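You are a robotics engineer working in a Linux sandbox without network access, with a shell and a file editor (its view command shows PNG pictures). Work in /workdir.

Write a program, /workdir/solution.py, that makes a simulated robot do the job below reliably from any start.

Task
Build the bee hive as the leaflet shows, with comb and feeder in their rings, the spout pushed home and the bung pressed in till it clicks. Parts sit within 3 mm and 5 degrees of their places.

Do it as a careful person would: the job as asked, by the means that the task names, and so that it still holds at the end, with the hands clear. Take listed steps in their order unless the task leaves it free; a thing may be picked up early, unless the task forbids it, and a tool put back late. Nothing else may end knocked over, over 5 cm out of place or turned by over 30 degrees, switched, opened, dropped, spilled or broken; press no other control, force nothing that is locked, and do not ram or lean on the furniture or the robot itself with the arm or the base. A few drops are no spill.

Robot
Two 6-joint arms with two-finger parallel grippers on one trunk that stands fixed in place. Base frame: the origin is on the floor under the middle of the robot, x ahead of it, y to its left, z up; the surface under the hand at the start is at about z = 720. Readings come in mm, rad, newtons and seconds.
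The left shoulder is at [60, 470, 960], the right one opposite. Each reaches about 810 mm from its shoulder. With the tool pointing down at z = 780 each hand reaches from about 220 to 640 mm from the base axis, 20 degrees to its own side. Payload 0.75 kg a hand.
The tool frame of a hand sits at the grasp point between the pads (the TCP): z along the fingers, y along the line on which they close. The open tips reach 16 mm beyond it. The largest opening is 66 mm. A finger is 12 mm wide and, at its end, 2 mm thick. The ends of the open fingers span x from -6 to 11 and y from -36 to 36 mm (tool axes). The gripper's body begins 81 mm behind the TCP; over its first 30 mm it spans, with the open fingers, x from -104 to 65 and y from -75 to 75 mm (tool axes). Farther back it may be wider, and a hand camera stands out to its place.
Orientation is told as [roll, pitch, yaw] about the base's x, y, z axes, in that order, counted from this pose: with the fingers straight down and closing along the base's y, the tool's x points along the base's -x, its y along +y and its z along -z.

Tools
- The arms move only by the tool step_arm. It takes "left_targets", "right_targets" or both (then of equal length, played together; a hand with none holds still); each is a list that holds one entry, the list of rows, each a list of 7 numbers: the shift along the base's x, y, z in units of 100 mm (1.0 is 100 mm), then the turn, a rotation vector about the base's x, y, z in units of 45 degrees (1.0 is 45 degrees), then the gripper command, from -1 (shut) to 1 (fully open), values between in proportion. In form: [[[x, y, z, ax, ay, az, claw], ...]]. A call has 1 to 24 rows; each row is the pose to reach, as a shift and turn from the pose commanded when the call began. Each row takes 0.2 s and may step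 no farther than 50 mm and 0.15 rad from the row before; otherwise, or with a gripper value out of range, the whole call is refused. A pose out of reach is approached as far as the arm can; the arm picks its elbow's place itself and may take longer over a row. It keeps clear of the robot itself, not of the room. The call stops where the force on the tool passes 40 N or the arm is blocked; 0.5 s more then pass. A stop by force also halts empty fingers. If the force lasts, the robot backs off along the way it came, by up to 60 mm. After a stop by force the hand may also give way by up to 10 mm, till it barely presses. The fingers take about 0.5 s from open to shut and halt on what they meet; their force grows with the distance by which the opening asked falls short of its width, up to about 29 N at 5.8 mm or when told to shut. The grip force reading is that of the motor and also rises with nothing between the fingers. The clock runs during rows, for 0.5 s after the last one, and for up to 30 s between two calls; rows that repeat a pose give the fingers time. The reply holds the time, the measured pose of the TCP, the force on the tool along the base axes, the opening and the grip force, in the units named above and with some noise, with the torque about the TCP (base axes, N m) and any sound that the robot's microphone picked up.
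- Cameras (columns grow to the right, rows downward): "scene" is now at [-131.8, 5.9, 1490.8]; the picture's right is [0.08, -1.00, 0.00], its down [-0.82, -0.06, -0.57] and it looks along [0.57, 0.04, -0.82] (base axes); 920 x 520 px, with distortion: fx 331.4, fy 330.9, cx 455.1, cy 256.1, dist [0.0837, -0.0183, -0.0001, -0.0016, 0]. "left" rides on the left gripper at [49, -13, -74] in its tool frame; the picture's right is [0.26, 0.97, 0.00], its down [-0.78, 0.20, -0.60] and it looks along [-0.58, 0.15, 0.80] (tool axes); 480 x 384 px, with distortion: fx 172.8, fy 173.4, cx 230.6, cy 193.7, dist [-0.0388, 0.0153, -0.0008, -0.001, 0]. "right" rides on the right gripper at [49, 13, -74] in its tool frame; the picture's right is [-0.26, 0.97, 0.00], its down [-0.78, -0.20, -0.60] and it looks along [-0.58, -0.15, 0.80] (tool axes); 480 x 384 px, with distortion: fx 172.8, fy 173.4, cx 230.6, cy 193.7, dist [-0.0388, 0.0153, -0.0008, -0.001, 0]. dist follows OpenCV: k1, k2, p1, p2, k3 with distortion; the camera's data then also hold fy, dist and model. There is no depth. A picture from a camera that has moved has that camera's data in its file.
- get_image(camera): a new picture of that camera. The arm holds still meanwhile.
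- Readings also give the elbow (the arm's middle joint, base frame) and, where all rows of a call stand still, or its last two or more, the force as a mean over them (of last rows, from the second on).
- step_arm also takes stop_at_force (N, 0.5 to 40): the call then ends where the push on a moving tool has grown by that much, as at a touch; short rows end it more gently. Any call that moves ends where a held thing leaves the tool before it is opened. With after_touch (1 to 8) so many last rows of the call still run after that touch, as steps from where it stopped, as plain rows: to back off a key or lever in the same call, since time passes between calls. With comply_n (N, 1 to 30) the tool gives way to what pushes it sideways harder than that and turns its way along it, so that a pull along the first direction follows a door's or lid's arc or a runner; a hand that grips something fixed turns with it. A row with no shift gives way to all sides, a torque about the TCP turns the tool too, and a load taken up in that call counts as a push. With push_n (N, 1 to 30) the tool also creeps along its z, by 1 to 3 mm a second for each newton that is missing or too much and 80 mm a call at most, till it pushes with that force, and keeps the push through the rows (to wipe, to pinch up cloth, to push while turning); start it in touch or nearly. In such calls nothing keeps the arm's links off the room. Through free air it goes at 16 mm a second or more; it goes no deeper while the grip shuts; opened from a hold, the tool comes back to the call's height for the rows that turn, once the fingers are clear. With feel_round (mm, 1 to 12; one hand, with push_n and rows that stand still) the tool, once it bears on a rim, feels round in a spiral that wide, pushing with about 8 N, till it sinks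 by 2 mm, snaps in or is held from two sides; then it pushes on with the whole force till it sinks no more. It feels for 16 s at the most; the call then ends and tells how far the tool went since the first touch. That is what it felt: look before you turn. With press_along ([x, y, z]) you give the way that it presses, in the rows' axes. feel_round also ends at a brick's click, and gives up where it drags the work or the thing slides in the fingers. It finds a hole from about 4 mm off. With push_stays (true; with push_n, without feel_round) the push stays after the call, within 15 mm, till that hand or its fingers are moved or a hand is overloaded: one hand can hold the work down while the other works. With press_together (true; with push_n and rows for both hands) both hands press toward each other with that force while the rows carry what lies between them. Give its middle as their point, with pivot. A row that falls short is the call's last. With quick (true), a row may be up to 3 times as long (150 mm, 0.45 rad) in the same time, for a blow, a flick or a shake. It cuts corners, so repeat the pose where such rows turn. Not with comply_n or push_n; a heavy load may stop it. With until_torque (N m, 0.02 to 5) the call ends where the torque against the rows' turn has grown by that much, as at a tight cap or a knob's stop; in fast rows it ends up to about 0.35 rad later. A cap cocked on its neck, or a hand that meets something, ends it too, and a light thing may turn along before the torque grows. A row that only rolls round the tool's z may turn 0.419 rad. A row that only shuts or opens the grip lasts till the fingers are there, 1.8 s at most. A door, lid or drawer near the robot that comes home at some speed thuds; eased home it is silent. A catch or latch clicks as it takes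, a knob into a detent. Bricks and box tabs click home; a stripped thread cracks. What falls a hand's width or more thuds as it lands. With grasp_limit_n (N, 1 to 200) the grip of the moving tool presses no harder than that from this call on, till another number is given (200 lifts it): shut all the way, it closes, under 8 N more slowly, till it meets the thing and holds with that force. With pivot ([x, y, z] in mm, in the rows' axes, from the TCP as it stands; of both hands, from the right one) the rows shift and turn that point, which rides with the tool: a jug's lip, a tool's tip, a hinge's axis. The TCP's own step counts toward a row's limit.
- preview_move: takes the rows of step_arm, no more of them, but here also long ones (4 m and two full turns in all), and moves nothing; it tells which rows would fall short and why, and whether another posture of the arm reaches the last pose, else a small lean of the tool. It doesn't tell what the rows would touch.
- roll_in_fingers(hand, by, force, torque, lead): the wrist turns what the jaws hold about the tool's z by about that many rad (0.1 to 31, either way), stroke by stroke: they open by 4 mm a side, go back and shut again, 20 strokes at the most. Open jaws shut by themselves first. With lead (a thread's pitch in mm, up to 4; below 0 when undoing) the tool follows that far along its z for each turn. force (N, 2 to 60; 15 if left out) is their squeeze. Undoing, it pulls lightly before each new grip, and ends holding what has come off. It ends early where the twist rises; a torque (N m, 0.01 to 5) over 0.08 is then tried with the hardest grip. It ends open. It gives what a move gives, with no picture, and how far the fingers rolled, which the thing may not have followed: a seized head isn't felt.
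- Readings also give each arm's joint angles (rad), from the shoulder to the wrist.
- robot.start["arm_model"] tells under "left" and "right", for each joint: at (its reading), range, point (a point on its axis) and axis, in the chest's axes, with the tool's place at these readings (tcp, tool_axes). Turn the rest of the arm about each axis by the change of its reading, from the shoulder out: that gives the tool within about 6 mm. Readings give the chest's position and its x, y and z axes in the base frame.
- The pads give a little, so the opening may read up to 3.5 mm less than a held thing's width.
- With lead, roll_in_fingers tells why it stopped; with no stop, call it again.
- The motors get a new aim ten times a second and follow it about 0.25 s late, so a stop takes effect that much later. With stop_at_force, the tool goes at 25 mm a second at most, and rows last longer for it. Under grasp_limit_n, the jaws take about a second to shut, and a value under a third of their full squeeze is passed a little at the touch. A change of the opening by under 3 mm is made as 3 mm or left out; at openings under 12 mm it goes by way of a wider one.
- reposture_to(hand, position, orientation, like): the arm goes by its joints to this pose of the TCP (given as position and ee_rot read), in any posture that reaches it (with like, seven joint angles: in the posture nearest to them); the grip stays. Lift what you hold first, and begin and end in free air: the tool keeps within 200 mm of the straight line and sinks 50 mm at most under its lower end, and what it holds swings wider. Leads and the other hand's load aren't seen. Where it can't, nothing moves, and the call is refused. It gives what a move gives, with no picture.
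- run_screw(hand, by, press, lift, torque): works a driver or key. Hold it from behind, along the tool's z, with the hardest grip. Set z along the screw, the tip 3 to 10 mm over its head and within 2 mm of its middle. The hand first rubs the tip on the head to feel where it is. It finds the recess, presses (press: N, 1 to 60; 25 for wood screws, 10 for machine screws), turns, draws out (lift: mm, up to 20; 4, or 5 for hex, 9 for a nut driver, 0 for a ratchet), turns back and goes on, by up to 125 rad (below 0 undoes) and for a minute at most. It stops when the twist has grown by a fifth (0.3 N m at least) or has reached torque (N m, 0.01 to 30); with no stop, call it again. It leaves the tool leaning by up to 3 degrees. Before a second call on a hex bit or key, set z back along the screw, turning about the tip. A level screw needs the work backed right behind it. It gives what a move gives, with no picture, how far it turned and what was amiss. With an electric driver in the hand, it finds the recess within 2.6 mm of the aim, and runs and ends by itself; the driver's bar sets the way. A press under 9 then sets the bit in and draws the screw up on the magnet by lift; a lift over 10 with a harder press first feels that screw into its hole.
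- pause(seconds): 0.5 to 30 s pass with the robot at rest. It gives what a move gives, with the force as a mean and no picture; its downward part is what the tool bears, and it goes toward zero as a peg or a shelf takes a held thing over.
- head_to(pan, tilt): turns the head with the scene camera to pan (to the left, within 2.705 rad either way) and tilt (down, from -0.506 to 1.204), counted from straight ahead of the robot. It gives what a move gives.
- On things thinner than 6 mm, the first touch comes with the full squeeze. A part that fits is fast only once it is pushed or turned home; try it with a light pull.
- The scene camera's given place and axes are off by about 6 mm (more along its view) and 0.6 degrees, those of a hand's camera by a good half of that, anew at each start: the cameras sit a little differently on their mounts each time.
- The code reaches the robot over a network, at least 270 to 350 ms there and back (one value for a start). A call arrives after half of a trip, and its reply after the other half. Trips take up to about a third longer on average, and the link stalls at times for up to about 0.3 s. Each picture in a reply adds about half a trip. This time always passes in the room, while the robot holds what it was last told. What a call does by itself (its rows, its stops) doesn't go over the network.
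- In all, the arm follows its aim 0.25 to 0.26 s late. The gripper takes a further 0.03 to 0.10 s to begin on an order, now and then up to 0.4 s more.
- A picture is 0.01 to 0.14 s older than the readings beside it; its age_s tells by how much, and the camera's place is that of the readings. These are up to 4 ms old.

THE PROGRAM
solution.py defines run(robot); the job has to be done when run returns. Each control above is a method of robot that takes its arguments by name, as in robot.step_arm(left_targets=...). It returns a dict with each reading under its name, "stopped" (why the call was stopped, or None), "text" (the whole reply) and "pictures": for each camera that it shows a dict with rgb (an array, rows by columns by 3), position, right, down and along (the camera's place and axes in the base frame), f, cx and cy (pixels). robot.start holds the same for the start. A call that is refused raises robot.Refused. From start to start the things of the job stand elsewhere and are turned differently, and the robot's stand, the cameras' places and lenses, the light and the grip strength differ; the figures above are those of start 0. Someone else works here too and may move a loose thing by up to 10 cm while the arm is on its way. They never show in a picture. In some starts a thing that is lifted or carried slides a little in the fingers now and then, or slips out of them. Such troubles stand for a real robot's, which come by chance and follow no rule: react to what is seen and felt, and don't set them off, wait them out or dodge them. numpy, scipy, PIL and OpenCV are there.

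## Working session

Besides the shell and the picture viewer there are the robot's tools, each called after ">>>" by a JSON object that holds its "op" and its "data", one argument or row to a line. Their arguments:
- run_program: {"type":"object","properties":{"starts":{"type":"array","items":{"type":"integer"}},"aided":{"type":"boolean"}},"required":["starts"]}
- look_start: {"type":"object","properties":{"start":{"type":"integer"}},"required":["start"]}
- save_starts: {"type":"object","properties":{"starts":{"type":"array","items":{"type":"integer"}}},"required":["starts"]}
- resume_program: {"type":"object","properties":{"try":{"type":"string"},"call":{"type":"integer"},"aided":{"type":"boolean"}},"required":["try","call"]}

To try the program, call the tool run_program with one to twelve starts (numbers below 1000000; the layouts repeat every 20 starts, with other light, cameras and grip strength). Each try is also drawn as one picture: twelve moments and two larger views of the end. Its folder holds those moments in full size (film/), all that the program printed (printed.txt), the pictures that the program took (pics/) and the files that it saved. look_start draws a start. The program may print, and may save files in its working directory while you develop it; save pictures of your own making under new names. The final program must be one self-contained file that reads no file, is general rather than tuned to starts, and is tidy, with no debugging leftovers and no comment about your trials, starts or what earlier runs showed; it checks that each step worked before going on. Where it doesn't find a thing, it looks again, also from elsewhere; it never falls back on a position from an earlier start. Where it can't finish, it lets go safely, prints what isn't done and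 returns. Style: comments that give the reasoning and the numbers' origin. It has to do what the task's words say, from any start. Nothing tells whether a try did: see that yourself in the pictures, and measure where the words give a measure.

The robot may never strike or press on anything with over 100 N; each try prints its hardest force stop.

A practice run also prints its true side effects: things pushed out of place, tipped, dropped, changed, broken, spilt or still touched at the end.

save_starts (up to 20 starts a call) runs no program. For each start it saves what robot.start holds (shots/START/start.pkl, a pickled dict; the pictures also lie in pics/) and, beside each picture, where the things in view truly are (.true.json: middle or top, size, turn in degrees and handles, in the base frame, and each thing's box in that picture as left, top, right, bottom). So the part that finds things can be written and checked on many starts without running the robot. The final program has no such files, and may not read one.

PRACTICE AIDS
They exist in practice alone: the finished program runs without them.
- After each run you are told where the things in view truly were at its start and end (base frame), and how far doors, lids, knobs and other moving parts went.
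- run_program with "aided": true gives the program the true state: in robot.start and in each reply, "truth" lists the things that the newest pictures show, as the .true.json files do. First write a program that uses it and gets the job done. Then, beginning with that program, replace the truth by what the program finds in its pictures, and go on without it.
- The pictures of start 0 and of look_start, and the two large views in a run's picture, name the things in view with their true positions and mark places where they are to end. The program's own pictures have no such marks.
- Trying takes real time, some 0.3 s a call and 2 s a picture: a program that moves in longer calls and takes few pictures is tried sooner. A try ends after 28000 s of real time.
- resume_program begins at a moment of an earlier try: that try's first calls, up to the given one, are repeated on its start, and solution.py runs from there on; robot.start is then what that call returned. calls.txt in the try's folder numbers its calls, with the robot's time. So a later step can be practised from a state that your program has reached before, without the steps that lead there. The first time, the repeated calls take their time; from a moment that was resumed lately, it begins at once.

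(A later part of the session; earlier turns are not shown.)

```bash
cd /workdir; cat src/f_rig.py
```

```text
# ---------------------------------------------------------------- moving

STIFFNESS = np.array([120, 190, 190, 90, 90, 60]) * 1e3     # N mm per rad of lag
# N, from the parts' volumes; the small ones are too light to matter.
WEIGHT = {'blue frame': 3.3, 'green frame': 2.8, 'first yellow frame': 2.6,
          'second yellow frame': 2.6, 'lid': 2.2, 'comb': 0.4}
ROOM = 15.0     # mm kept between a travelling hand and everything else
PARK = {side: shift(280, SHOULDER[side][1], 1080) @ DOWN for side in SIDES}


def other_side(side):
    return SIDES[side == 'left']


def strain(q):
    """How awkward a posture is; inf near a joint's stop, the stretched arm or wrist."""
    if q is None or q[2] < 0.62 or q[4] < 0.25:
        return np.inf
    margin = np.minimum(q - JOINT_RANGE[0], JOINT_RANGE[1] - q).min()
    if margin < 0.06:
        return np.inf
    return (2 * max(0, 0.95 - q[2]) + max(0, 0.6 - q[4]) + max(0, q[4] - 1.8)
            + 10 * max(0, 0.16 - margin) + 0.15 * q[3] ** 2 + 0.04 * q[5] ** 2)


def raised(side, T, rise):
    """The pose lifted, and drawn in as far as keeps the wrist within 585 mm."""
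    T = shift(0, 0, rise) @ T
    wrist = T[:3, 3] - T[:3, 2] * WRIST_TO_TCP - SHOULDER[side]
    excess = norm(wrist[:2]) - np.sqrt(max(585 ** 2 - wrist[2] ** 2, 0))
    return shift(*-unit(wrist[:2]) * np.clip(excess, 0, rise), 0) @ T


def distance_apart(A, B):
    """mm between two poses, a rad counting as the 300 mm of a row's limits."""
    x = twist(inv(A) @ B)
    return max(norm(x[:3]), 300 * norm(x[3:]))


def straight(side, A, B, step):
    """Postures along the straight line from A (left out) to B; None if one is out of reach."""
    n = int(np.ceil(distance_apart(A, B) / step + 1e-6))
    path = [inverse(side, between(A, B, k / n)) for k in range(1, n + 1)]
    return None if any(q is None for q in path) else path


def sweep(side, qa, qb, step):
    """Postures from qa (left out) to qb, evenly in the joints, at most step apart."""
    poses = [forward(side, q) for q in np.linspace(qa, qb, 7)]
    longest = 6.2 * max(map(distance_apart, poses, poses[1:]))
    n = int(np.ceil(max(longest, 250 * np.abs(qb - qa).max()) / step + 1e-6))
    return list(np.linspace(qa, qb, n + 1)[1:])


def stroked(side, q, point, stroke):
    """The posture with the wrist turned so that a point of the tool makes a level stroke.

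    The wrist has little play, unlike the big joints. A stroke is (x, y, turn about z),
    the turn counted by its way at a frame's pegs, some 50 mm from the middle.
    """
    J = jacobian(side, q, apply(forward(side, q), point))[[0, 1, 5], 3:] * [[1], [1], [50]]
    return q + np.r_[0, 0, 0, np.linalg.pinv(J, 0.05) @ stroke]


def star(reach):
    """Ten growing strokes, out and back through the middle in ever new directions."""
    return [out * reach * min(1, (k + 2) / 6) * np.array([np.cos(2.4 * k), np.sin(2.4 * k), 0.3 * (k % 3 - 1)])
            for k in range(10) for out in (1, 0)]


class Rig:
    """The robot together with the estimate. Poses and postures here are true ones."""

    def __init__(self, robot):
        self.robot, self.world = robot, World()
        self.asked = dict.fromkeys(SIDES, FULL_OPENING)
        self.aim, self.trim, self.mount, self.clicked = {}, {}, {}, False
        self.take(robot.start)
        for side in SIDES:
            q = self.world.q[side]
            # aim is the commanded posture, trim the part of the lag that slack() misses.
            self.aim[side], self.trim[side] = q + self.slack(side, q)[0], np.zeros(6)
            self.mount[side] = inv(forward(side, q)) @ Picture(side, robot.start['pictures'][side]).told
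            self.world.put(f'{side} camera', side, self.mount[side], spread(3, 0.3))

    def take(self, reply):
        """Takes in a reply. Its tool poses are finer than its joint angles."""
        self.reply = reply
        self.clicked |= any(sound in str(reply.get('heard')) for sound in ('snap', 'click'))
        for side in SIDES:
            roll, pitch, yaw = reply[f'{side}_ee_rot']
            T = pose(rot(Z * yaw) @ rot(Y * pitch) @ rot(X * roll), reply[f'{side}_position'])
            q, coarse = inverse(side, T @ DOWN), np.delete(reply[f'{side}_joint angles'], 2)
            self.world.read(side, coarse if q is None or np.abs(q - coarse).max() > 0.03 else q)
            self.world.opening[side] = reply[f'{side}_opening']

    def picture(self, camera):
        picture = Picture(camera, self.robot.get_image(camera=camera)['pictures'][camera])
        picture.prepare()
        if camera in SIDES:     # the arm may have crept since its last reading
            q = inverse(camera, picture.told @ inv(self.mount[camera]))
            if q is not None and np.abs(q - self.world.q[camera]).max() < 0.05:
                self.world.read(camera, q)
        return picture

    def held(self, side):
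        return next((name for name, parent in self.world.parent.items()
                     if parent == side and name in SHAPES), None)

    # -- clearance

    def obstacles(self, side, leave_out=(), more=()):
        """All that this hand and its load must keep off."""
        (_, right), (back, left) = self.world.area()
        room = [box(-500, 1500, -1500, 1500, 0, TABLE_Z),
                box(-500, 190, -1500, 1500, 0, 840),                # the robot's platform
                box(back + 10, 1500, -1500, 1500, 0, 1000),         # the leaflet
                box(0, 1500, right - 50, -1500, 0, 1010),           # neighbours' things
                box(0, 1500, left + 50, 1500, 0, 1010)]
        room += [post(*shoulder[:2], 110, 0, 1010) for shoulder in SHOULDER.values()]
        groups = self.world.groups((side, self.held(side), *leave_out))
        return Solids(groups + [(np.eye(4), room)] + list(more))

    def clearance(self, side, path, obstacles, opening=None, load=None):
        """The least room along a path; load holds further points in the tool's frame."""
        points, extra = hand_points(self.world.opening[side] if opening is None else opening)
        least = np.inf
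        for q in path:
            joints, _, T = links(side, q)
            forearm = np.linspace(joints[2], joints[3], 7)
            least = min(least, (obstacles.distance(apply(T, points)) - extra).min(),
                        obstacles.distance(forearm, 120).min() - 45)
            if load is not None:
                least = min(least, obstacles.distance(apply(T, load)).min())
            if least < 0:
                break
        return least

    def load(self, side):
        name = self.held(side)
        return apply(self.world.local[name], SHAPES[name].skin) if name else None

    # -- commands

    def slack(self, side, q):
        """Sag and play of the joints, in rad.

        At rest the command minus the reading is the sag plus or minus the play, by
        the way the joint last moved. Both grow with the weight that a joint bears.
        """
        points, _, T = links(side, q)
        out = (norm(points[3, :2] - SHOULDER[side][:2]) / 550) ** 2
        sag = np.array([0, -5 - 15 * out, -12 - 4 * out, 0, 3, 0]) * 1e-3
        play = np.array([5.5, 4 + 11 * out, 7, 2.3, 1.5, 3.3]) * 1e-3
        name = self.held(side)
        if name in WEIGHT:
            centre = apply(T @ self.world.local[name], SHAPES[name].centre)
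            bend = WEIGHT[name] * jacobian(side, q, centre)[2] / STIFFNESS
            return sag + bend, play + 0.3 * np.abs(bend)
        return sag, play

    def command(self, side, commands, hold=0, **options):
        """Plays commanded postures as rows. A stop ends it with a Setback."""
        rows = []
        for q in commands:
            rows += sweep(side, rows[-1] if rows else self.aim[side], q, 44)
        rows += rows[-1:] * hold
        claw = 2 * self.asked[side] / FULL_OPENING - 1
        while rows:
            chunk, rows, A = rows[:24], rows[24:], forward(side, self.aim[side])
            poses = [forward(side, q) for q in chunk]
            targets = [np.r_[(T[:3, 3] - A[:3, 3]) / 100,
                             rotvec(T[:3, :3] @ A[:3, :3].T) / (45 * DEG), claw].tolist() for T in poses]
            self.take(self.robot.step_arm(**{f'{side}_targets': [targets]}, **options))
            self.aim[side] = chunk[-1]
            if self.reply['stopped']:
                self.aim[side] = self.world.q[side]     # as the robot does after a stop
                raise Setback(f'the {side} arm {self.reply["stopped"]}')

    def drive(self, side, path, free=True, hold=0):
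        """Follows postures, one a row, each joint's command leading by its sag and play.

        Where nothing can hold the hand back (free), the lag that remains mends the trim.
        """
        start = q = self.world.q[side]
        sag, play = self.slack(side, q)
        way = np.clip((self.aim[side] - q - sag - self.trim[side]) / play, -1, 1)
        commands = []
        for target in path - self.world.error(side):
            moves = np.abs(target - q) > 4e-4
            way = np.where(moves, np.sign(target - q), way)
            if not commands:    # all joints take up their play first, to set off together
                commands.append(q + sag + self.trim[side] + way * play)
            self.trim[side] *= np.exp(-np.abs(target - q).max())
            q = np.where(moves, target, q)
            sag, play = self.slack(side, q)
            commands.append(q + sag + self.trim[side] + way * play)
        self.command(side, commands, hold)
        if distance_apart(forward(side, q), forward(side, self.world.q[side])) > 25:
            raise Setback(f'the {side} arm is held back')
        if free:
            self.trim[side] += 0.4 * (q - self.world.q[side]) * (q != start)

    def press(self, side, T, force, reach=0):
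        """Presses down with the tips, by leading the joints till their springs give that force.

        Under load the hand drifts aside, so 2 N a mm steer it back over the pose T.
        Strokes of the wrist then free what has wedged.
        """
        q, tips = self.world.q[side], 16 * Z
        drift = (apply(self.world.pose(side), tips) - apply(T, tips)) * (1, 1, 0)
        load = -force * Z - np.clip(2 * drift, -5, 5)
        lead = load @ jacobian(side, q, apply(forward(side, q), tips))[:3] / STIFFNESS
        sag, play = self.slack(side, q)
        command = q + sag + lead + np.clip(lead, -play, play)
        rocking = [stroked(side, command, tips, stroke) for stroke in star(reach)[4:12] if reach]
        self.command(side, [*np.linspace(self.aim[side], command, 4)[1:], *rocking], hold=3)

    def grip(self, side, opening, force=200):
        self.asked[side] = opening
        self.command(side, [self.aim[side]], hold=2, grasp_limit_n=force)

    def slide(self, side, T, step=12, free=True):
        """Moves the tool straight to T, by step mm a row."""
        path = straight(side, self.world.pose(side), T, step)
        if path is None or np.abs(np.diff([self.world.joints(side)] + path, axis=0)).max() > 1:
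            raise Setback(f'the {side} arm cannot go straight there')
        self.drive(side, path, free, hold=1)

    def lift(self, side, rise):
        self.slide(side, raised(side, self.world.pose(side), rise))

    def settle(self, side, T, point, tolerance=(0.7, 0.7, 2), axes=np.eye(3)):
        """Brings a point that rides on the tool to where it is with the tool at T.

        The tolerances hold along the given axes. Every move of the three big joints
        ends about a millimetre at random, so as few of them as possible take part,
        and the wrist does the rest at the price of a slight tilt.
        """
        scale = np.r_[tolerance, [0.6 * DEG] * 3]
        turned = np.kron(np.eye(2), axes.T) / scale[:, None]
        aim = apply(T @ inv(self.world.pose(side)), point)
        on_tool = apply(inv(T), aim)
        for _ in range(3):
            now, q = self.world.pose(side), self.world.joints(side)
            error = turned @ np.r_[aim - apply(now, on_tool), rotvec(T[:3, :3] @ now[:3, :3].T)]
            if np.abs(error).max() < 1:
                return True
            J = turned @ jacobian(side, q, apply(now, on_tool))
            options = []
            for big in itertools.product((False, True), repeat=3):
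                used = np.array(big + (True,) * 3)
                step = np.zeros(6)
                step[used] = np.linalg.lstsq(J[:, used], error, rcond=None)[0]
                options.append((norm(error - J @ step) ** 2 + 1.0 * sum(big), step))
            self.drive(side, [q + min(options, key=first)[1]], hold=1)
        return False

    def wiggle(self, side, poses, point, strokes):
        """Makes for the poses while the wrist strokes a point, one stroke to each pose."""
        on_tool, path = apply(inv(self.world.pose(side)), point), [inverse(side, T) for T in poses]
        if any(q is None for q in path):
            raise Setback(f'the {side} arm cannot go there')
        self.drive(side, [stroked(side, q, on_tool, stroke) for q, stroke in zip(path, strokes)], False, 1)

    def travel(self, side, goal, opening=None):
        """Goes to a posture by the lowest way that keeps clear: up, across and down."""
        if goal is None:
            raise NoWay(f'the {side} arm does not reach so far')
        if opening is not None:
            self.asked[side] = opening
        start, load, obstacles = self.world.joints(side), self.load(side), self.obstacles(side)
        span = max(self.asked[side], self.world.opening[side])
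        A, B = forward(side, start), forward(side, goal)
        step = 30 if self.held(side) else 42
        ends = [self.clearance(side, [q], obstacles, span, load) for q in (start, goal)]
        park = inverse(side, PARK[side])
        for vias, level in itertools.product(([], [park]), (0, 30, 60, 100, 150, 210, 280)):
            rises = [max(0, min(A[2, 3], B[2, 3]) + level - T[2, 3]) for T in (A, B)]
            up, down = (straight(side, T, raised(side, T, rise), step) if rise else []
                        for T, rise in zip((A, B), rises))
            if up is None or down is None:
                continue
            up, down = [start] + up, down[::-1] + [goal]
            if max(np.abs(np.diff(leg, axis=0)).max(initial=0) for leg in (up, down)) > 0.6:
                continue
            stops = [up[-1], *vias, down[0]]
            across = [q for a, b in zip(stops, stops[1:]) for q in sweep(side, a, b, step)]
            if (self.clearance(side, across, obstacles, span, load) >= min(ROOM, max(ends) - 2, level + min(ends) - 2)
                    and all(self.clearance(side, leg, obstacles, span, load) >= min(ROOM, end - 2)
                            for leg, end in zip((up, down), ends))):
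                return self.drive(side, up[1:] + across + down[1:], hold=1)
        raise NoWay(f'no clear way for the {side} arm')

    def park(self, side):
        if distance_apart(self.world.pose(side), PARK[side]) > 60:
            self.travel(side, inverse(side, PARK[side]))

    def viewpoint(self, side, target, distances, azimuths, elevations, cost, more=(), room=25):
        """A free posture whose camera has the target in sight, clear of the fingers.

        The azimuths are those of the camera as seen from the target. cost(q, azimuth)
        adds the caller's wishes; more holds groups that will stand in the way.
        """
        mount = self.world.local[f'{side} camera']
        look = mount[:3, :3] @ unit(np.array([0, -0.4, 1]))     # the picture's upper half
        options = []
        for (i, distance), azimuth, (k, elevation) in itertools.product(
                enumerate(distances), azimuths, enumerate(elevations)):
            out = (turn(Z, azimuth) @ turn(Y, -elevation))[:3, 0]
            eye = target + distance * out
            for roll in range(0, 360, 20):
                R = rot(out * roll * DEG) @ aligning(look, -out)
                q = inverse(side, pose(R, eye - R @ mount[:3, 3]))
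                if strain(q) < np.inf:
                    options.append((strain(q) + cost(q, azimuth) + 0.4 * (i + k), q, eye))
        obstacles, between_us = self.obstacles(side, more=more), self.obstacles(side)
        for _, q, eye in sorted(options, key=first):
            if (not between_us.hide((target + 0.35 * (eye - target))[None], eye)[0]
                    and self.clearance(side, [q], obstacles, FULL_OPENING) >= room):
                return q
        return None
```

```bash
cd /workdir; sed -n 1,400p src/g_job.py
```

```text
# ---------------------------------------------------------------- the job

# On what and where each part belongs, in the leaflet's order. The frames are 60,
# 45, 40 and 40 high, and a honey frame's bottom is 5 thick. Every part goes in
# along its own -z.
SEATS = {
    'comb': ('floor', shift(0, 0, FLOOR_H)),
    'blue frame': ('floor', shift(0, 0, FLOOR_H)),
    'spout': ('blue frame', shift(0, SPOUT_SHANK - HALF, HOLE_Z) @ turn(X, 90) @ turn(Z, 90)),
    'green frame': ('blue frame', shift(0, 0, 60)),
    'first yellow frame': ('green frame', shift(0, 0, 45)),
    'second yellow frame': ('first yellow frame', shift(0, 0, 40)),
    'feeder': ('second yellow frame', shift(0, 0, 5)),
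    'lid': ('second yellow frame', shift(0, 0, 40)),
    'bung': ('lid', shift(0, 0, LID_H - BUNG_SHANK)),
}
# How far before its seat a part first meets the ring, the pegs or the hole.
GUIDE = dict.fromkeys(SEATS, PEG_H) | {'comb': 5, 'feeder': 4, 'spout': SPOUT_SHANK, 'bung': BUNG_SHANK}
# From how far before its seat it is brought straight in, clear of the comb and the walls.
BEFORE = {name: GUIDE[name] + 19 for name in SEATS} | {'blue frame': 45, 'feeder': 55}
LEANS = range(-50, 51, 10)
AROUND = range(0, 360, 20)
ATTEMPTS = 6
FOUND = 0.2     # the least search score that is worth a closer look
SLID = spread((1, 1, 0), (0, 0, 0.5))       # what a touch may do to a thing on the table


def grasp(point, azimuth, lean):
    """The tool's pose with its pads at this point.

    It leans about the line on which the fingers close, so the pads stay upright.
    """
    return shift(*point) @ turn(Z, azimuth) @ turn(Y, lean) @ DOWN @ inv(PAD)


def tiptoe(point, azimuth, lean):
    """Like grasp(), with the fingertips' lowest spot at the point."""
    corner = FINGER[-1, 1] * np.clip(lean / 20, -1, 1)
    return shift(0, 0, FINGER[-1, 1] * abs(np.sin(lean * DEG)) - corner * np.sin(lean * DEG)) @ \
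        grasp(point, azimuth, lean) @ shift(corner, 0, -8)


def grasps(name):
    """The ways to hold a part, in its own frame, and its width between the pads."""
    if name == 'lid':       # by a batten, the tips 2.5 mm over the plate
        return [grasp((0, y, LID_H + 10.5), azimuth, lean)
                for y in (-49.3, 49.3) for azimuth in (0, 180) for lean in LEANS], 18
    if name == 'floor':     # across its ring, only to drag it
        return [tiptoe((0, 0, FLOOR_H), azimuth, lean) for azimuth in AROUND for lean in LEANS[1:-1]], 62
    if name == 'spout':     # from behind by its rear half, leaving the shank free
        return [inv(SHAPES[name].rest) @ grasp((-15, 0, 12), azimuth, sign * lean)
                for azimuth, sign in ((0, -1), (180, 1)) for lean in range(10, 51, 10)], 22
    if SHAPES[name].round:
        z, width = {'comb': (14, 48), 'feeder': (19, 33), 'bung': (25, 27.6)}[name]
        return [grasp((0, 0, z), azimuth, lean) for azimuth in AROUND for lean in LEANS], width
    # By a wall; a peg fits between the pads. Leaning far, the hand moves off the next wall.
    z = SHAPES[name].edges[:, 2].max() - PEG_H - 17
    return [turn(Z, wall) @ shift(0, -PEG_X, z) @ turn(Z, azimuth)
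            @ grasp((-0.5 * (lean - np.clip(lean, -30, 30)), 0, 0), 0, lean)
            for wall in (0, 90, 180, 270) for azimuth in (0, 180) for lean in LEANS], HALF - INNER


def alike(name, T):
    """The poses in which a part is as well placed as in T."""
    if name in ('blue frame', 'floor'):
        return [T]
    return [T @ turn(Z, angle) for angle in (AROUND if SHAPES[name].round else (0, 180))]


def nearest(name, T, goal):
    """The goal turned about its axis as near to the pose T as serves equally well."""
    if SHAPES[name].round:
        return goal @ turn(Z, heading((inv(goal) @ T)[:3, 0]))
    return max(alike(name, goal), key=lambda G: G[:3, 0] @ T[:3, 0])


def miss(name, T, goal):
    """The offset along the goal's axes and the degrees by which a part misses it."""
    D = inv(nearest(name, T, goal)) @ T
    return (inv(goal) @ T)[:3, 3], norm(rotvec(D[:3, :3])) / DEG


class Job(Rig):

    def __init__(self, robot):
        super().__init__(robot)
        self.built = []
        self.inspected = set()      # loose parts seen from near by since they last moved
        self.source = {}            # where each part was picked up
        self.views = 0

    # -- finding the parts

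    def loose(self):
        return [name for name in self.world.parts() if name not in BOARDS and not self.world.parent[name]]

    def lay_out(self, name, F):
        self.world.put(name, None, F @ SHAPES[name].rest, spread((12, 12, 5), (4, 4, 6)))

    def overview(self):
        """Parks the arms and brings the layout up to date from the scene camera."""
        world = self.world
        for side in SIDES:
            self.park(side)
        picture = self.picture('scene')
        if 'scene camera' not in world.local:
            world.put('scene camera', None, picture.told, spread(6, 0.6))
        new = []
        for name in SHAPES:
            if world.parent.get(name) or (name == 'floor' and self.built):
                continue
            score = 0
            if name in world.local:
                sight, T = world.sight(picture, name), world.relative('scene camera', name)[0]
                score = sight.match(T, 2)[0]
                if score > 2 * FOUND or sight.edges(T)[1] < 0.6 or name in BOARDS:
                    continue
            found = world.search(picture, name)
            if found and found[0][0] > max(FOUND, 1.5 * score):
                self.lay_out(name, found[0][1])
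                self.inspected.discard(name)
                new.append(name)
        for name in new:
            world.stand(name)
            world.track(picture, name)

    def spot(self, picture, name, untwin=False):
        """Finds a loose part in a hand's picture, also if it has been moved."""
        world = self.world
        if world.track(picture, name, untwin):
            return True
        self.inspected.discard(name)
        for score, F in world.search(picture, name, world.pose(name)[:3, 3], 130)[:3]:
            before = copy.deepcopy(world.__dict__)
            self.lay_out(name, F)
            if score > FOUND and world.stand(name) and world.track(picture, name, True):
                return True
            world.__dict__ = before
        return False

    def inspect(self, name, side):
        """Looks at a part from near by, at the blue frame from its front or back; tells whether it is there."""
        world, shape = self.world, SHAPES[name]
        for _ in range(4):
            T = world.pose(name)
            azimuths, elevations = range(0, 360, 30), (60, 75, 45)
            if name == 'blue frame':
                azimuths = [heading(T[:3, 0]) + a + b for a in (-90, 90) for b in (-35, 0, 35)]
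                elevations = (50, 40)
            # Rolling the wrist from view to view sets its errors apart from the camera's.
            self.views += 1
            roll, twirl = (0, 1.3, -1.3)[self.views % 3], (0.5, -0.5)[self.views % 2]
            q = self.viewpoint(side, apply(T, shape.centre), np.array([130, 165, 210]) + shape.radius,
                               azimuths, elevations,
                               lambda q, _: 0.4 * abs(q[5] - roll) + 0.5 * abs(q[3] - twirl),
                               room=25 + 3 * np.sqrt(world.doubt(None, side)[:3, :3].trace() / 3))
            if q is None:
                return False
            self.travel(side, q, FULL_OPENING)
            if not self.spot(self.picture(side), name, untwin=True):
                return False
            D = inv(T) @ world.pose(name)
            if norm(D[:3, 3]) < 40 and (name != 'blue frame' or abs(D[0, 0]) > 0.8):
                self.inspected.add(name)
                return True
        return False

    def nearer_side(self, name):
        middle = np.mean(self.world.area(), 0)[1]
        return 'left' if self.world.pose(name)[1, 3] > middle else 'right'

    def inspect_anyhow(self, name):
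        side = self.nearer_side(name)
        for side in (side, other_side(side)):
            self.park(other_side(side))
            if self.inspect(name, side):
                return True
        return False

    def wide_views(self):
        """Pictures of the whole table: from the head, then from each hand at two places."""
        for side in SIDES:
            self.park(side)
        yield self.picture('scene')
        low, high = self.world.area()
        for side, share in zip(np.repeat(SIDES, 2), (0.85, 0.6, 0.15, 0.4)):
            self.park(other_side(side))
            target = np.r_[low + (0.5, share) * (high - low), TABLE_Z]
            q = self.viewpoint(side, target, (330, 400), AROUND, (75, 60), lambda *_: 0)
            if q is not None:
                self.travel(side, q, FULL_OPENING)
                yield self.picture(side)

    def make_sure_of(self, name):
        """Sees a part from near by. If it isn't where it seemed, searches the table for it."""
        world = self.world
        if name in self.inspected or (name in world.local and self.inspect_anyhow(name)):
            return
        world.forget(name)
        for picture in self.wide_views():
            for score, F in world.search(picture, name)[:1]:
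                if score > FOUND:
                    self.lay_out(name, F)
                    if world.stand(name) and self.inspect_anyhow(name):
                        return
                    world.forget(name)
        raise Setback(f'the {name} is nowhere to be seen')

    def survey(self):
        """Finds all parts. Seeing each from near by also calibrates the arms."""
        if not all(board in self.world.local for board in BOARDS):
            raise Setback('the two boards are not to be seen')
        for side in SIDES:
            for name in self.loose():
                if name == 'floor' or (self.nearer_side(name) == side and name not in self.inspected):
                    self.inspect(name, side)
            self.park(side)
        for name in ('floor', *SEATS):
            self.make_sure_of(name)

    def see_hive(self, picture):
        """Fits the hive's parts that show well; tells whether any did."""
        world, seen = self.world, False
        for name in [name for name in ['floor'] + self.built if not SHAPES[name].round][::-1][:3]:
            T = world.relative(f'{picture.camera} camera', name)[0]
            if len(world.sight(picture, name).edges(T)[0]) > 20:
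                seen |= world.track(picture, name)
        return seen

    def see(self, side, name):
        """Fits the hive and a part on it or on its way there; tells whether the part showed."""
        picture = self.picture(side)
        self.see_hive(picture)
        return (self.world.follow if self.world.parent[name] in SIDES else self.world.track)(picture, name)

    # -- taking hold

    def plan(self, name, ways, goals=(), rise=0, ignore=(), here=None):
        """The hand and grasp that serve best both where the part is and at one of the goals."""
        here, (choices, width) = self.world.pose(name) if here is None else here, ways
        options = []
        for side, (index, G) in itertools.product(SIDES, enumerate(choices)):
            T = here @ G
            take = [inverse(side, T @ shift(0, 0, -back)) for back in (0, 25, 55)]
            cost = max(map(strain, take)) + 1.5 * (1 + T[2, 2])
            for goal in (goals or [here]) if cost < np.inf else ():
                give = [inverse(side, goal @ shift(0, 0, z) @ G) for z in (0, rise)]
                options.append((cost + max(map(strain, give)), side, index, take, give, goal))
        obstacles = {side: self.obstacles(side, [name, *ignore, *SIDES]) for side in SIDES}
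        itself = Solids([(here, SHAPES[name].solids)])
        good, room_here, opening = [], {}, min(width + 20, FULL_OPENING)
        for cost, side, index, take, give, goal in sorted(options, key=first):
            if cost == np.inf or (good and cost > min(good, key=first)[0]):
                break
            if (side, index) not in room_here:
                room_here[side, index] = min(self.clearance(side, take, obstacles[side], opening),
                                             self.clearance(side, take[:1], itself, opening) + 4)
            room = room_here[side, index]
            if room > 3:
                room = min(room, self.clearance(side, give, obstacles[side], min(width + 12, opening)))
            if room > 3:
                good.append((cost + 0.1 * max(0, 9 - room), side, choices[index], goal))
        if not good:
            raise Setback(f'no way to grasp the {name}')
        return min(good, key=first)[1:]

    def reach(self, side, name, G, opening, near=24, tolerance=1.5):
        """Brings the hand to so near before the grasp G, looking at the part last thing."""
        world = self.world
        self.travel(side, inverse(side, world.pose(name) @ G @ shift(0, 0, -55)), opening)
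        planned = world.pose(name) @ G
        if world.parent[name]:
            world.loosen('floor', SLID)
            seen = self.see_hive(self.picture(side))
        else:
            world.loosen(name, SLID if name != 'spout' else spread(0.5, 1))
            seen = self.spot(self.picture(side), name)
        T = world.pose(name) @ G
        if not seen or distance_apart(T, planned) > 25:
            raise Setback(f'the {name} is not where it was')
        self.slide(side, T @ shift(0, 0, -near))
        self.settle(side, T @ shift(0, 0, -near), world.pose(side)[:3, 3], (tolerance, tolerance, 2.5))
        return T

    def shut(self, side, name, width, force=200):
        self.grip(side, 0, force)
        if not width - 5 < self.world.opening[side] < width + 3:
            self.world.loosen(name, spread(5, 3))
            self.source.pop(name, None)
            raise Setback(f'the fingers missed the {name}')

    def take_hold(self, side, name, G):
        world, width = self.world, grasps(name)[1]
        self.park(other_side(side))
        T = self.reach(side, name, G, min(width + 20, FULL_OPENING))
        self.slide(side, T, 8)
        self.settle(side, T, world.pose(side)[:3, 3], (1.2, 1.2, 1.5))
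        self.shut(side, name, width)
        world.pinch(name, side, G)

    def pick(self, side, name, G):
        self.take_hold(side, name, G)
        self.source.setdefault(name, self.world.pose(name))
        self.lift(side, 25)

    def let_go(self, side, name, parent, rise=35):
        self.grip(side, min(grasps(name)[1] + 12, FULL_OPENING))
        self.world.attach(name, parent, spread(1.5, 2))
        self.lift(side, rise)

    def tool_for(self, name, goal):
        """The tool's pose that puts the held part at the goal."""
        T = self.world.pose(name)
        if T[:3, 0] @ goal[:3, 0] > 0.97:       # a round part needn't be turned the last bit
            goal = nearest(name, T, goal)
        return goal @ inv(self.world.local[name])

    def set_down(self, side, name, goal):
        world = self.world
        self.travel(side, inverse(side, shift(0, 0, 25) @ self.tool_for(name, goal)))
        world.slip(name, 2)
        world.follow(self.picture(side), name)
        T = self.tool_for(name, goal)
        self.slide(side, shift(0, 0, 8) @ T)
        self.slide(side, shift(0, 0, -1) @ T, 4, free=False)
        self.let_go(side, name, None)
        world.loosen(name, spread(2, 2))
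        world.stand(name)
        self.inspected.discard(name)

    def relocate(self, name, goals):
        if not goals:
            raise Setback(f'no better place for the {name}')
        side, G, goal = self.plan(name, grasps(name), goals, 25)
        self.pick(side, name, G)
        self.set_down(side, name, goal)
        del self.source[name]

    def make_handy(self, name, goals, rise):
        """Plans a part's way to one of the goals. If no grasp serves both ends, it first
        sets the part down elsewhere or, for lack of room for a large one, turns it where it is."""
        with contextlib.suppress(Setback):
            return self.plan(name, grasps(name), goals, rise)
        if SHAPES[name].round:
            places = self.free_places(name, self.world.pose('floor')[None, :3, 3])
        else:
            places = []
            for angle in (90, 180, 270):
                here = self.world.pose(name) @ turn(Z, angle)
                with contextlib.suppress(Setback):
                    self.plan(name, grasps(name), goals, rise, here=here)
                    places.append(here)
        self.relocate(name, places)
        self.make_sure_of(name)
        return self.plan(name, grasps(name), goals, rise)

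    # -- the floor

    def site(self):
        """Where the floor is to lie: between the boards, near the table's front edge.

        There both arms reach the top of the hive. The entrance faces the left
        shoulder, so that this arm pushes the spout straight away from itself.
        """
        centre = np.mean([self.world.pose(board)[:3, 3] for board in BOARDS], 0) - 80 * X
        return shift(*centre[:2], TABLE_Z) @ turn(Z, heading(SHOULDER['left'] - centre) + 90)

    def free_places(self, name, keep_off):
        """A few poses on level ground near the site, away from the other parts and these points."""
        world, site = self.world, self.site()[:3, 3]
        others = Solids(world.groups((name, *BOARDS, *SIDES)))
        low, high = world.area()
        spots = []
        for point in grid(*map(np.arange, low + (70, 150), high - (110, 150), (15, 15)), [0]):
            heights = {world.ground(name, shift(*point + 12 * np.array([x, y, 0])))
                       for x in (-1, 1) for y in (-1, 1)}
            if len(heights) > 1 or None in heights:
                continue
            point[2] = heights.pop()
            room = min(others.distance(point[None] + 20 * Z, 200)[0], norm(keep_off - point).min() - 115)
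            if room > SHAPES[name].radius + 8:
                spots.append((norm(point - site) - 4 * min(room, 70), shift(*point)))
        chosen = []
        for _, F in sorted(spots, key=first):
            if all(norm(F[:3, 3] - other[:3, 3]) > 60 for other in chosen):
                chosen.append(F)
        return [F @ turn(Z, angle) @ SHAPES[name].rest for F in chosen[:6] for angle in AROUND[::2]]

    def clear_site(self):
        """Sets the small parts aside that lie in the floor's way or next to the site."""
        site = self.site()
        way = np.linspace(apply(self.world.pose('floor'), SHAPES['floor'].centre), site[:3, 3], 8)
        keep_off = np.vstack([way, apply(site, -45 * Y)])
        for name in ('feeder', 'bung', 'comb'):
            if norm(keep_off - self.world.pose(name)[:3, 3]).min() < 112 + SHAPES[name].radius:
                self.make_sure_of(name)
                self.relocate(name, self.free_places(name, keep_off))

    def plan_drag(self, goal):
        """The hand, grasp and course that bring the floor nearest to the goal."""
```

```bash
cd /workdir; sed -n 401,810p src/g_job.py
```

```text
        world, shape = self.world, SHAPES['floor']
        here, middle = world.pose('floor'), shift(*shape.centre)
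        A, B = here @ middle, goal @ middle
        way, angle = B[:3, 3] - A[:3, 3], wrap(heading(B[:3, 0]) - heading(A[:3, 0]))
        solids = Solids(world.groups(('floor', *SIDES)))
        skin = np.vstack([box_edges(solid, 12)[:, :3] for solid in shape.solids[-2:]])
        turns = [angle * share for share in (1, 0.75, 0.5, 0.3, 0.15, 0)]
        turns += [-np.sign(angle) * step for step in (90, 60, 30)] if abs(angle) > 120 else []
        courses = []
        for share, degrees in itertools.product((1, 0.5, 0), turns):
            left = (1 - share) * norm(way) + min(abs(wrap(angle - degrees)), 170) * 0.9
            course = [shift(*share * way * min(1, 1.5 * s)) @ A @ turn(Z, degrees * s) @ inv(middle)
                      for s in np.linspace(0, 1, 13)]
            rooms = [solids.distance(apply(T, skin)).min() for T in course]
            if (share or degrees) and min(rooms) > min(5, rooms[0] - 0.5):
                courses.append((left, course))
        starts = [(side, G) for side, G in itertools.product(SIDES, grasps('floor')[0])
                  if strain(inverse(side, here @ G @ shift(0, 0, -55))) < np.inf]
        for _, course in sorted(courses, key=first):
            options = []
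            for side, G in starts:
                path = [inverse(side, T @ G) for T in course[::2]]
                cost = max(map(strain, path))
                if cost < 2 and np.abs(np.diff(path, axis=0)).max() < 0.9:
                    options.append((cost + 4 * (1 + G[2, 2]), side, G, path))
            for _, side, G, path in sorted(options, key=first)[:40]:
                if self.clearance(side, path, self.obstacles(side, ['floor', *SIDES]), FULL_OPENING) > 10:
                    return side, G, course
        raise Setback('no way to move the floor')

    def lay_floor(self):
        """Drags the floor to the site by its ring, in as many grasps as the turn takes."""
        world, goal = self.world, self.site()
        for _ in range(6):
            self.make_sure_of('floor')
            offset, degrees = miss('floor', world.pose('floor'), goal)
            if norm(offset) < 15 and degrees < 8:
                return
            side, G, course = self.plan_drag(goal)
            self.park(other_side(side))
            # The ring is only 4 mm narrower than the open fingers, and 5 mm high.
            T = self.reach(side, 'floor', G, FULL_OPENING, near=10, tolerance=0.8)
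            self.slide(side, shift(0, 0, -1.5) @ T, 4, free=False)
            self.shut(side, 'floor', grasps('floor')[1])
            world.attach('floor', side, spread(1, 1))
            poses = [T @ G for T in course]
            self.drive(side, [q for A, B in zip(poses, poses[1:]) for q in straight(side, A, B, 25)], False, 1)
            self.grip(side, FULL_OPENING)
            world.attach('floor', None, spread(3, (2, 2, 8)))
            world.stand('floor')
            self.inspected.discard('floor')
            self.lift(side, 40)
            self.inspect('floor', side)
        raise Setback('the floor does not get to its place')

    # -- building

    def watch(self, side, name, goal, tools):
        """Puts this hand's camera where it sees the part go in, clear of the other's poses."""
        world, worker, width = self.world, other_side(side), grasps(name)[1]
        more = [group for T in tools for group in arm_solids(worker, inverse(worker, T), width + 12)]
        more += [(goal @ shift(0, 0, z), SHAPES[name].solids) for z in (0, 45)]
        screen = Solids(more[:3] + world.groups((name, *SIDES)))
        skin, mount = apply(goal @ shift(0, 0, 5), SHAPES[name].skin[::3]), world.local[f'{side} camera']

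        def cost(q, _):
            return 2 * screen.hide(skin, (forward(side, q) @ mount)[:3, 3]).mean()

        q = self.viewpoint(side, apply(goal, SHAPES[name].centre),
                           np.array([130, 160, 200, 240]) + SHAPES[name].radius, AROUND,
                           (50, 60, 40) if name == 'feeder' else (30, 40, 20), cost, more)
        if q is None:
            raise NoWay(f'no view of the place for the {name}')
        self.travel(side, q, FULL_OPENING)
        world.loosen('floor', SLID)
        if not self.see_hive(self.picture(side)):
            raise Setback('the hive is not where it was')

    def seat(self, name):
        """Where the part belongs, turned as near to how it is as serves equally well."""
        base, T = SEATS[name]
        return nearest(name, self.world.pose(name), self.world.pose(base) @ T)

    def to_go(self, name):
        return (inv(self.seat(name)) @ self.world.pose(name))[:3, 3]

    def sticks(self, name):
        """Whether a push fit may be in its hole, so that a pull would take the hive along."""
        if name not in ('spout', 'bung') or SEATS[name][0] not in self.built:
            return False
        offset = self.to_go(name)
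        return abs(offset[2]) < GUIDE[name] + 2 and norm(offset[:2]) < 6

    def seated(self, name):
        """Whether the estimate has a part in its seat. Pegs and rings allow no in-between."""
        offset, degrees = miss(name, self.world.pose(name), self.seat(name))
        return abs(offset[2]) < 2.5 and norm(offset[:2]) < 4 and degrees < 4.5

    def tool_at(self, name, depth, rise=0):
        """The tool's pose that holds the part so far before its seat."""
        return shift(0, 0, rise) @ self.seat(name) @ shift(0, 0, depth) @ inv(self.world.local[name])

    def fetch(self, name):
        """Brings a part before its seat, with the other hand watching. Gives the carrying hand."""
        world, base, before = self.world, SEATS[name][0], BEFORE[name]
        side, G, goal = self.make_handy(name, alike(name, self.seat(name)), before)
        seat, watcher = inv(world.pose(base)) @ goal, other_side(side)
        self.pick(side, name, G)
        tools = [goal @ shift(0, 0, z) @ G for z in (0, GUIDE[name], before)]

        def carry():
            self.travel(side, inverse(side, world.pose(base) @ seat @ shift(0, 0, before) @ G))

        try:    # the hive is best seen before the part hides it
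            self.watch(watcher, name, goal, tools)
            carry()
        except NoWay:
            self.park(watcher)
            carry()
            self.watch(watcher, name, goal, tools)
        if not self.look_again(side, name) | self.see(side, name):
            raise Setback(f'the {name} is not to be seen in the hand')
        return side

    def touch(self, side, name):
        """Lowers a part 4 mm into its guide. If it stands on top, that presses but lightly."""
        self.slide(side, self.tool_at(name, GUIDE[name] + 5), 4)
        self.see(other_side(side), name)
        self.slide(side, self.tool_at(name, GUIDE[name] - 4), 2, free=False)

    def rub(self, side, name, reach):
        """Strokes a part that stands on the rim of its seat, so that it is bound to come over it."""
        T, strokes = self.tool_at(name, GUIDE[name] - 5), star(reach)
        self.wiggle(side, [T] * len(strokes), self.world.pose(name)[:3, 3], strokes)

    def look_again(self, side, name):
        """Measures a held part anew, as it may have slid; tells whether the watching hand saw it."""
        self.world.slip(name, 1.5)
        self.world.loosen('floor', SLID)
        return self.see(other_side(side), name)

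    def draw_back(self, side, name):
        self.lift(side, GUIDE[name] + 15 - self.to_go(name)[2])
        self.see(side, name)
        self.see(other_side(side), name)

    def lower(self, side, name):
        """Puts a part that fits loosely into its ring or onto its pegs."""
        guide = GUIDE[name]
        for _ in range(5):
            self.touch(side, name)
            for reach in (3, 5):
                if self.to_go(name)[2] > guide - 2.3:
                    self.rub(side, name, reach)
            if self.to_go(name)[2] < guide - 2.3:
                self.slide(side, self.tool_at(name, -1), 3, free=False)
            if self.look_again(side, name) and self.to_go(name)[2] < max(0.6 * guide, 2.5):
                return
            self.draw_back(side, name)
        raise Setback(f'the {name} does not go into its place')

    def start_spout(self, side):
        """Sets the spout's nose into the entrance, where it sticks.

        It has to come within 0.7 mm, finer than the arm can aim. So it is drawn
        down the wall in a zigzag of 0.6 mm pitch, while the arm's spring bears on it.
        The light hive gives way to a push, so a miss feels like a hit. But if the
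        nose is in, the hive follows when the hand draws back.
        """
        world, watcher, heights = self.world, other_side(side), np.linspace(3.6, -1.8, 10).repeat(2)
        for _ in range(5):
            self.slide(side, self.tool_at('spout', SPOUT_SHANK + 4, heights[0]), 4)
            self.see(side, 'spout')
            self.slide(side, self.tool_at('spout', SPOUT_SHANK - 4, heights[0]), 2, free=False)
            across = 2.5 * self.seat('spout')[:3, 1] * (1, 1, 0)
            self.wiggle(side, [self.tool_at('spout', SPOUT_SHANK - 6.5 + 0.7 * height, height) for height in heights],
                        world.pose('spout')[:3, 3], itertools.cycle([across, across, -across, -across]))
            self.slide(side, self.tool_at('spout', SPOUT_SHANK + 3), 2, free=False)
            world.loosen('floor', spread((2, 6, 0), (0, 0, 2)))
            if not self.see_hive(self.picture(watcher)):
                raise Setback('the hive is not where it was')
            if self.to_go('spout')[2] < SPOUT_SHANK + 1:
                self.slide(side, shift(*-4 * self.seat('spout')[:3, 2]) @ world.pose(side), 2, free=False)
                world.loosen('floor', spread((1, 3, 0), (0, 0, 1)))
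                self.see_hive(self.picture(watcher))
                return
        raise Setback('the spout does not find the entrance')

    def start_bung(self, side):
        """Sets the bung into its hole, with no more force than the pads are sure to pass on."""
        self.clicked = False
        for _ in range(4):
            self.touch(side, 'bung')
            for reach in (0, 3, 5):
                if reach:
                    self.rub(side, 'bung', reach)
                for force in (6, 12, 0):
                    self.press(side, self.tool_at('bung', 0), force)
                if self.clicked or self.to_go('bung')[2] < BUNG_SHANK - 4:
                    return
            if self.look_again(side, 'bung') and self.to_go('bung')[2] < BUNG_SHANK - 2:
                return
            self.draw_back(side, 'bung')
        raise Setback('the bung does not find its hole')

    def push_bung(self):
        """Presses on the bung's head with the shut fingertips, ever harder till it clicks."""
        world = self.world
        top = SEATS['bung'][1][2, 3] + BUNG_H + max(self.to_go('bung')[2], 0)
        choices = [tiptoe((0, 0, top), azimuth, lean) for azimuth in AROUND for lean in LEANS[1:-1]]
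        side, G, _ = self.plan('lid', (choices, 0), ignore=['bung'])
        self.park(other_side(side))
        T = self.reach(side, 'lid', G, 0, near=8)
        self.slide(side, shift(0, 0, -2) @ T, 4, free=False)
        for force in range(12, 34, 3):
            # The click comes 2 mm before the end. At a reading of 40 N the robot would stop.
            clicked = self.clicked
            self.press(side, T, force, reach=2 * (force > 12))
            if clicked or self.reply[f'{side}_wrist_force'][2] > 34:
                break
        self.press(side, T, 0)
        self.lift(side, 45)
        self.grip(side, FULL_OPENING)
        if not self.clicked:
            raise Setback('the bung has not clicked')
        world.put('bung', 'lid', SEATS['bung'][1], spread((0.5, 0.5, 1.5), 1))
        self.look_over('bung', [side])

    def look_over(self, name, sides):
        self.world.loosen('floor', SLID)
        if not any([self.see(side, name) for side in sides]):
            raise Setback(f'the {name} is not to be seen in its place')

    def release(self, side, name):
        self.let_go(side, name, SEATS[name][0], BEFORE[name] + 5)
        self.look_over(name, (side, other_side(side)))

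    def draw_spout(self):
        """Slides the spout back, since the chocks beside it leave no room for a deep grasp."""
        world, rest = self.world, SHAPES['spout'].rest
        if 'spout' in self.source and norm((self.source['spout'] - world.pose('spout'))[:3, 3]) < 6:
            return
        # The chocks reach up to its axis. The tips rest on them, and pinch lightly.
        choices = [inv(rest) @ tiptoe((-8, 0, 12), azimuth, lean) for azimuth in (0, 180) for lean in LEANS]
        side, G, _ = self.plan('spout', (choices, 10))
        T = self.reach(side, 'spout', G, 29, near=14, tolerance=0.9)
        self.slide(side, shift(0, 0, -2) @ T, 4, free=False)
        self.shut(side, 'spout', 22, force=10)
        world.attach('spout', side, spread(0.5, 1))
        axis = world.pose('spout')[:3, 2]
        aim = goal = shift(*17 * axis) @ T
        for _ in range(3):      # the tips' friction on the chocks holds the hand back
            self.slide(side, aim, 4, free=False)
            short = (goal - world.pose(side))[:3, 3] @ axis
            if short < 2.5:
                break
            aim = shift(*short * axis) @ aim
        self.let_go(side, 'spout', None)
        world.loosen('spout', spread(3, 2))
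        world.stand('spout')
        self.source['spout'] = world.pose('spout')

    def push_spout(self):
        """Pushes the spout home with one finger while the other backs the wall from inside.

        So the light hive bears no net force and stays where it is.
        """
        world = self.world
        home = HALF - INNER + SPOUT_LENGTH - SPOUT_SHANK
        width = home + max(self.to_go('spout')[2], 0)
        choices = [grasp((0, 6 - INNER - FULL_OPENING / 2, HOLE_Z), azimuth, lean)
                   for azimuth in (0, 180) for lean in LEANS]
        side, G, _ = self.plan('blue frame', (choices, width), ignore=['spout'])
        self.park(other_side(side))
        T = self.reach(side, 'blue frame', G, FULL_OPENING, near=28)
        # The inner finger goes down along the wall, for the outer one to clear the spout.
        inward = world.pose('floor')[:3, 1]
        self.slide(side, shift(*-7 * inward) @ T @ shift(0, 0, -28), 3, free=False)
        self.slide(side, shift(*-7 * inward) @ T, 6, free=False)
        for span in (width, home):      # the hand keeps midway between the wall and the spout's end
            self.slide(side, shift(*((FULL_OPENING - span) / 2 - 6) * inward) @ T, 2, free=False)
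            self.grip(side, 0)
        left = world.opening[side] - home
        if left < -5:
            raise Setback('the spout is not in the entrance')
        world.put('spout', 'blue frame', SEATS['spout'][1] @ shift(0, 0, max(left, 0)), spread((0.5, 0.5, 1.5), 1))
        self.grip(side, min(home + left + 12, FULL_OPENING))
        self.lift(side, 70)
        world.loosen('floor', spread((3, 3, 0), (0, 0, 2)))
        self.look_over('spout', [side])

    def confirm(self, name):
        """Takes in that a part sits in its seat, if what was seen allows it."""
        world, (base, seat) = self.world, SEATS[name]
        if not self.seated(name):
            raise Setback(f'the {name} is not seated')
        world.attach(name, base, spread(0, 0))
        seat = nearest(name, world.local[name], seat)

        def measure():
            T, J = world.relative(base, name)
            return twist(inv(T) @ seat), J

        play = 1.2 if name in ('comb', 'feeder') else 0.5
        world.update(measure, spread((play, play, 0.2), (0.2, 0.2, 90 if SHAPES[name].round else 0.5)))
        self.built.append(name)

    def place(self, name):
        self.make_sure_of(name)
        if name == 'spout':
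            if not self.sticks(name):
                self.draw_spout()
                side = self.fetch(name)
                self.start_spout(side)
                self.release(side, name)
            self.push_spout()
        elif name == 'bung':
            if not self.sticks(name) or self.to_go(name)[2] > BUNG_SHANK - 1.5:
                side = self.fetch(name)
                self.start_bung(side)
                self.release(side, name)
            self.push_bung()
        elif not self.seated(name):
            side = self.fetch(name)
            self.lower(side, name)
            self.release(side, name)
            if name == 'blue frame':    # only its entrance tells whether it faces the right way
                self.park(other_side(side))
                self.inspect(name, side)
        self.confirm(name)

    # -- the whole

    def drop(self, name):
        """Takes in that a part has left the fingers: it lies on the hive or on the table below."""
        world = self.world
        world.attach(name, None, spread(6, 4))
        self.inspected.discard(name)
        if SEATS[name][0] in ('floor', *self.built) and norm(self.to_go(name)[:2]) < 15:
            world.local[name] = self.seat(name) @ shift(0, 0, GUIDE[name] / 2)
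        else:
            F = world.footprint(name)
            self.lay_out(name, shift(*F[:2, 3], TABLE_Z + BOARD_H / 2) @ turn(Z, heading(F[:3, 0])))

    def free_hands(self):
        """After a setback: puts back what is still held, opens the fingers and draws off."""
        world = self.world
        for side in SIDES:
            name = self.held(side)
            if self.asked[side] > 0:
                continue
            self.take(self.robot.pause(seconds=0.5))
            if name in SEATS and world.opening[side] < grasps(name)[1] - 5:
                self.drop(name)
            elif name in SEATS and not self.sticks(name):
                self.lift(side, 40)
                self.set_down(side, name, self.source[name])
                continue
            self.grip(side, min(world.opening[side] + 14, FULL_OPENING))
            self.lift(side, 40)
        for name in set(world.parts()) - {*self.built, *BOARDS}:
            if world.parent[name]:
                world.attach(name, None, spread(2, 2))
                self.inspected.discard(name)

    def steps(self):
        """The steps in their order, each with what it is to bring about."""
        return [('finding the parts', self.survey), ('making room', self.clear_site),
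                ('the floor', self.lay_floor)] + [
            (f'the {name}', functools.partial(self.place, name)) for name in SEATS]

    def begin(self):
        self.take(self.robot.head_to(pan=0.0, tilt=0.8))
        for side in SIDES:
            self.world.track(self.picture(side), side)

    def attempt(self, step):
        """Does a step, after a setback from a fresh look; tells whether it got done."""
        for _ in range(ATTEMPTS):
            try:
                self.free_hands()
                self.overview()
                step()
                return True
            except (Setback, self.robot.Refused) as setback:
                print(f'Setback: {setback}')
                self.inspected.clear()
        return False

    def withdraw(self):
        """Leaves with empty hands, as far as the way is clear."""
        for action in [self.free_hands] + [functools.partial(self.park, side) for side in SIDES]:
            try:
                action()
            except (Setback, self.robot.Refused) as setback:
                print(f'Setback: {setback}')


def run(robot):
    job = Job(robot)
    job.begin()
    steps = job.steps()
    while steps and job.attempt(steps[0][1]):
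        steps.pop(0)
    job.withdraw()
    print('Not done: ' + ', '.join(map(first, steps)) if steps else 'The hive is built.')
```

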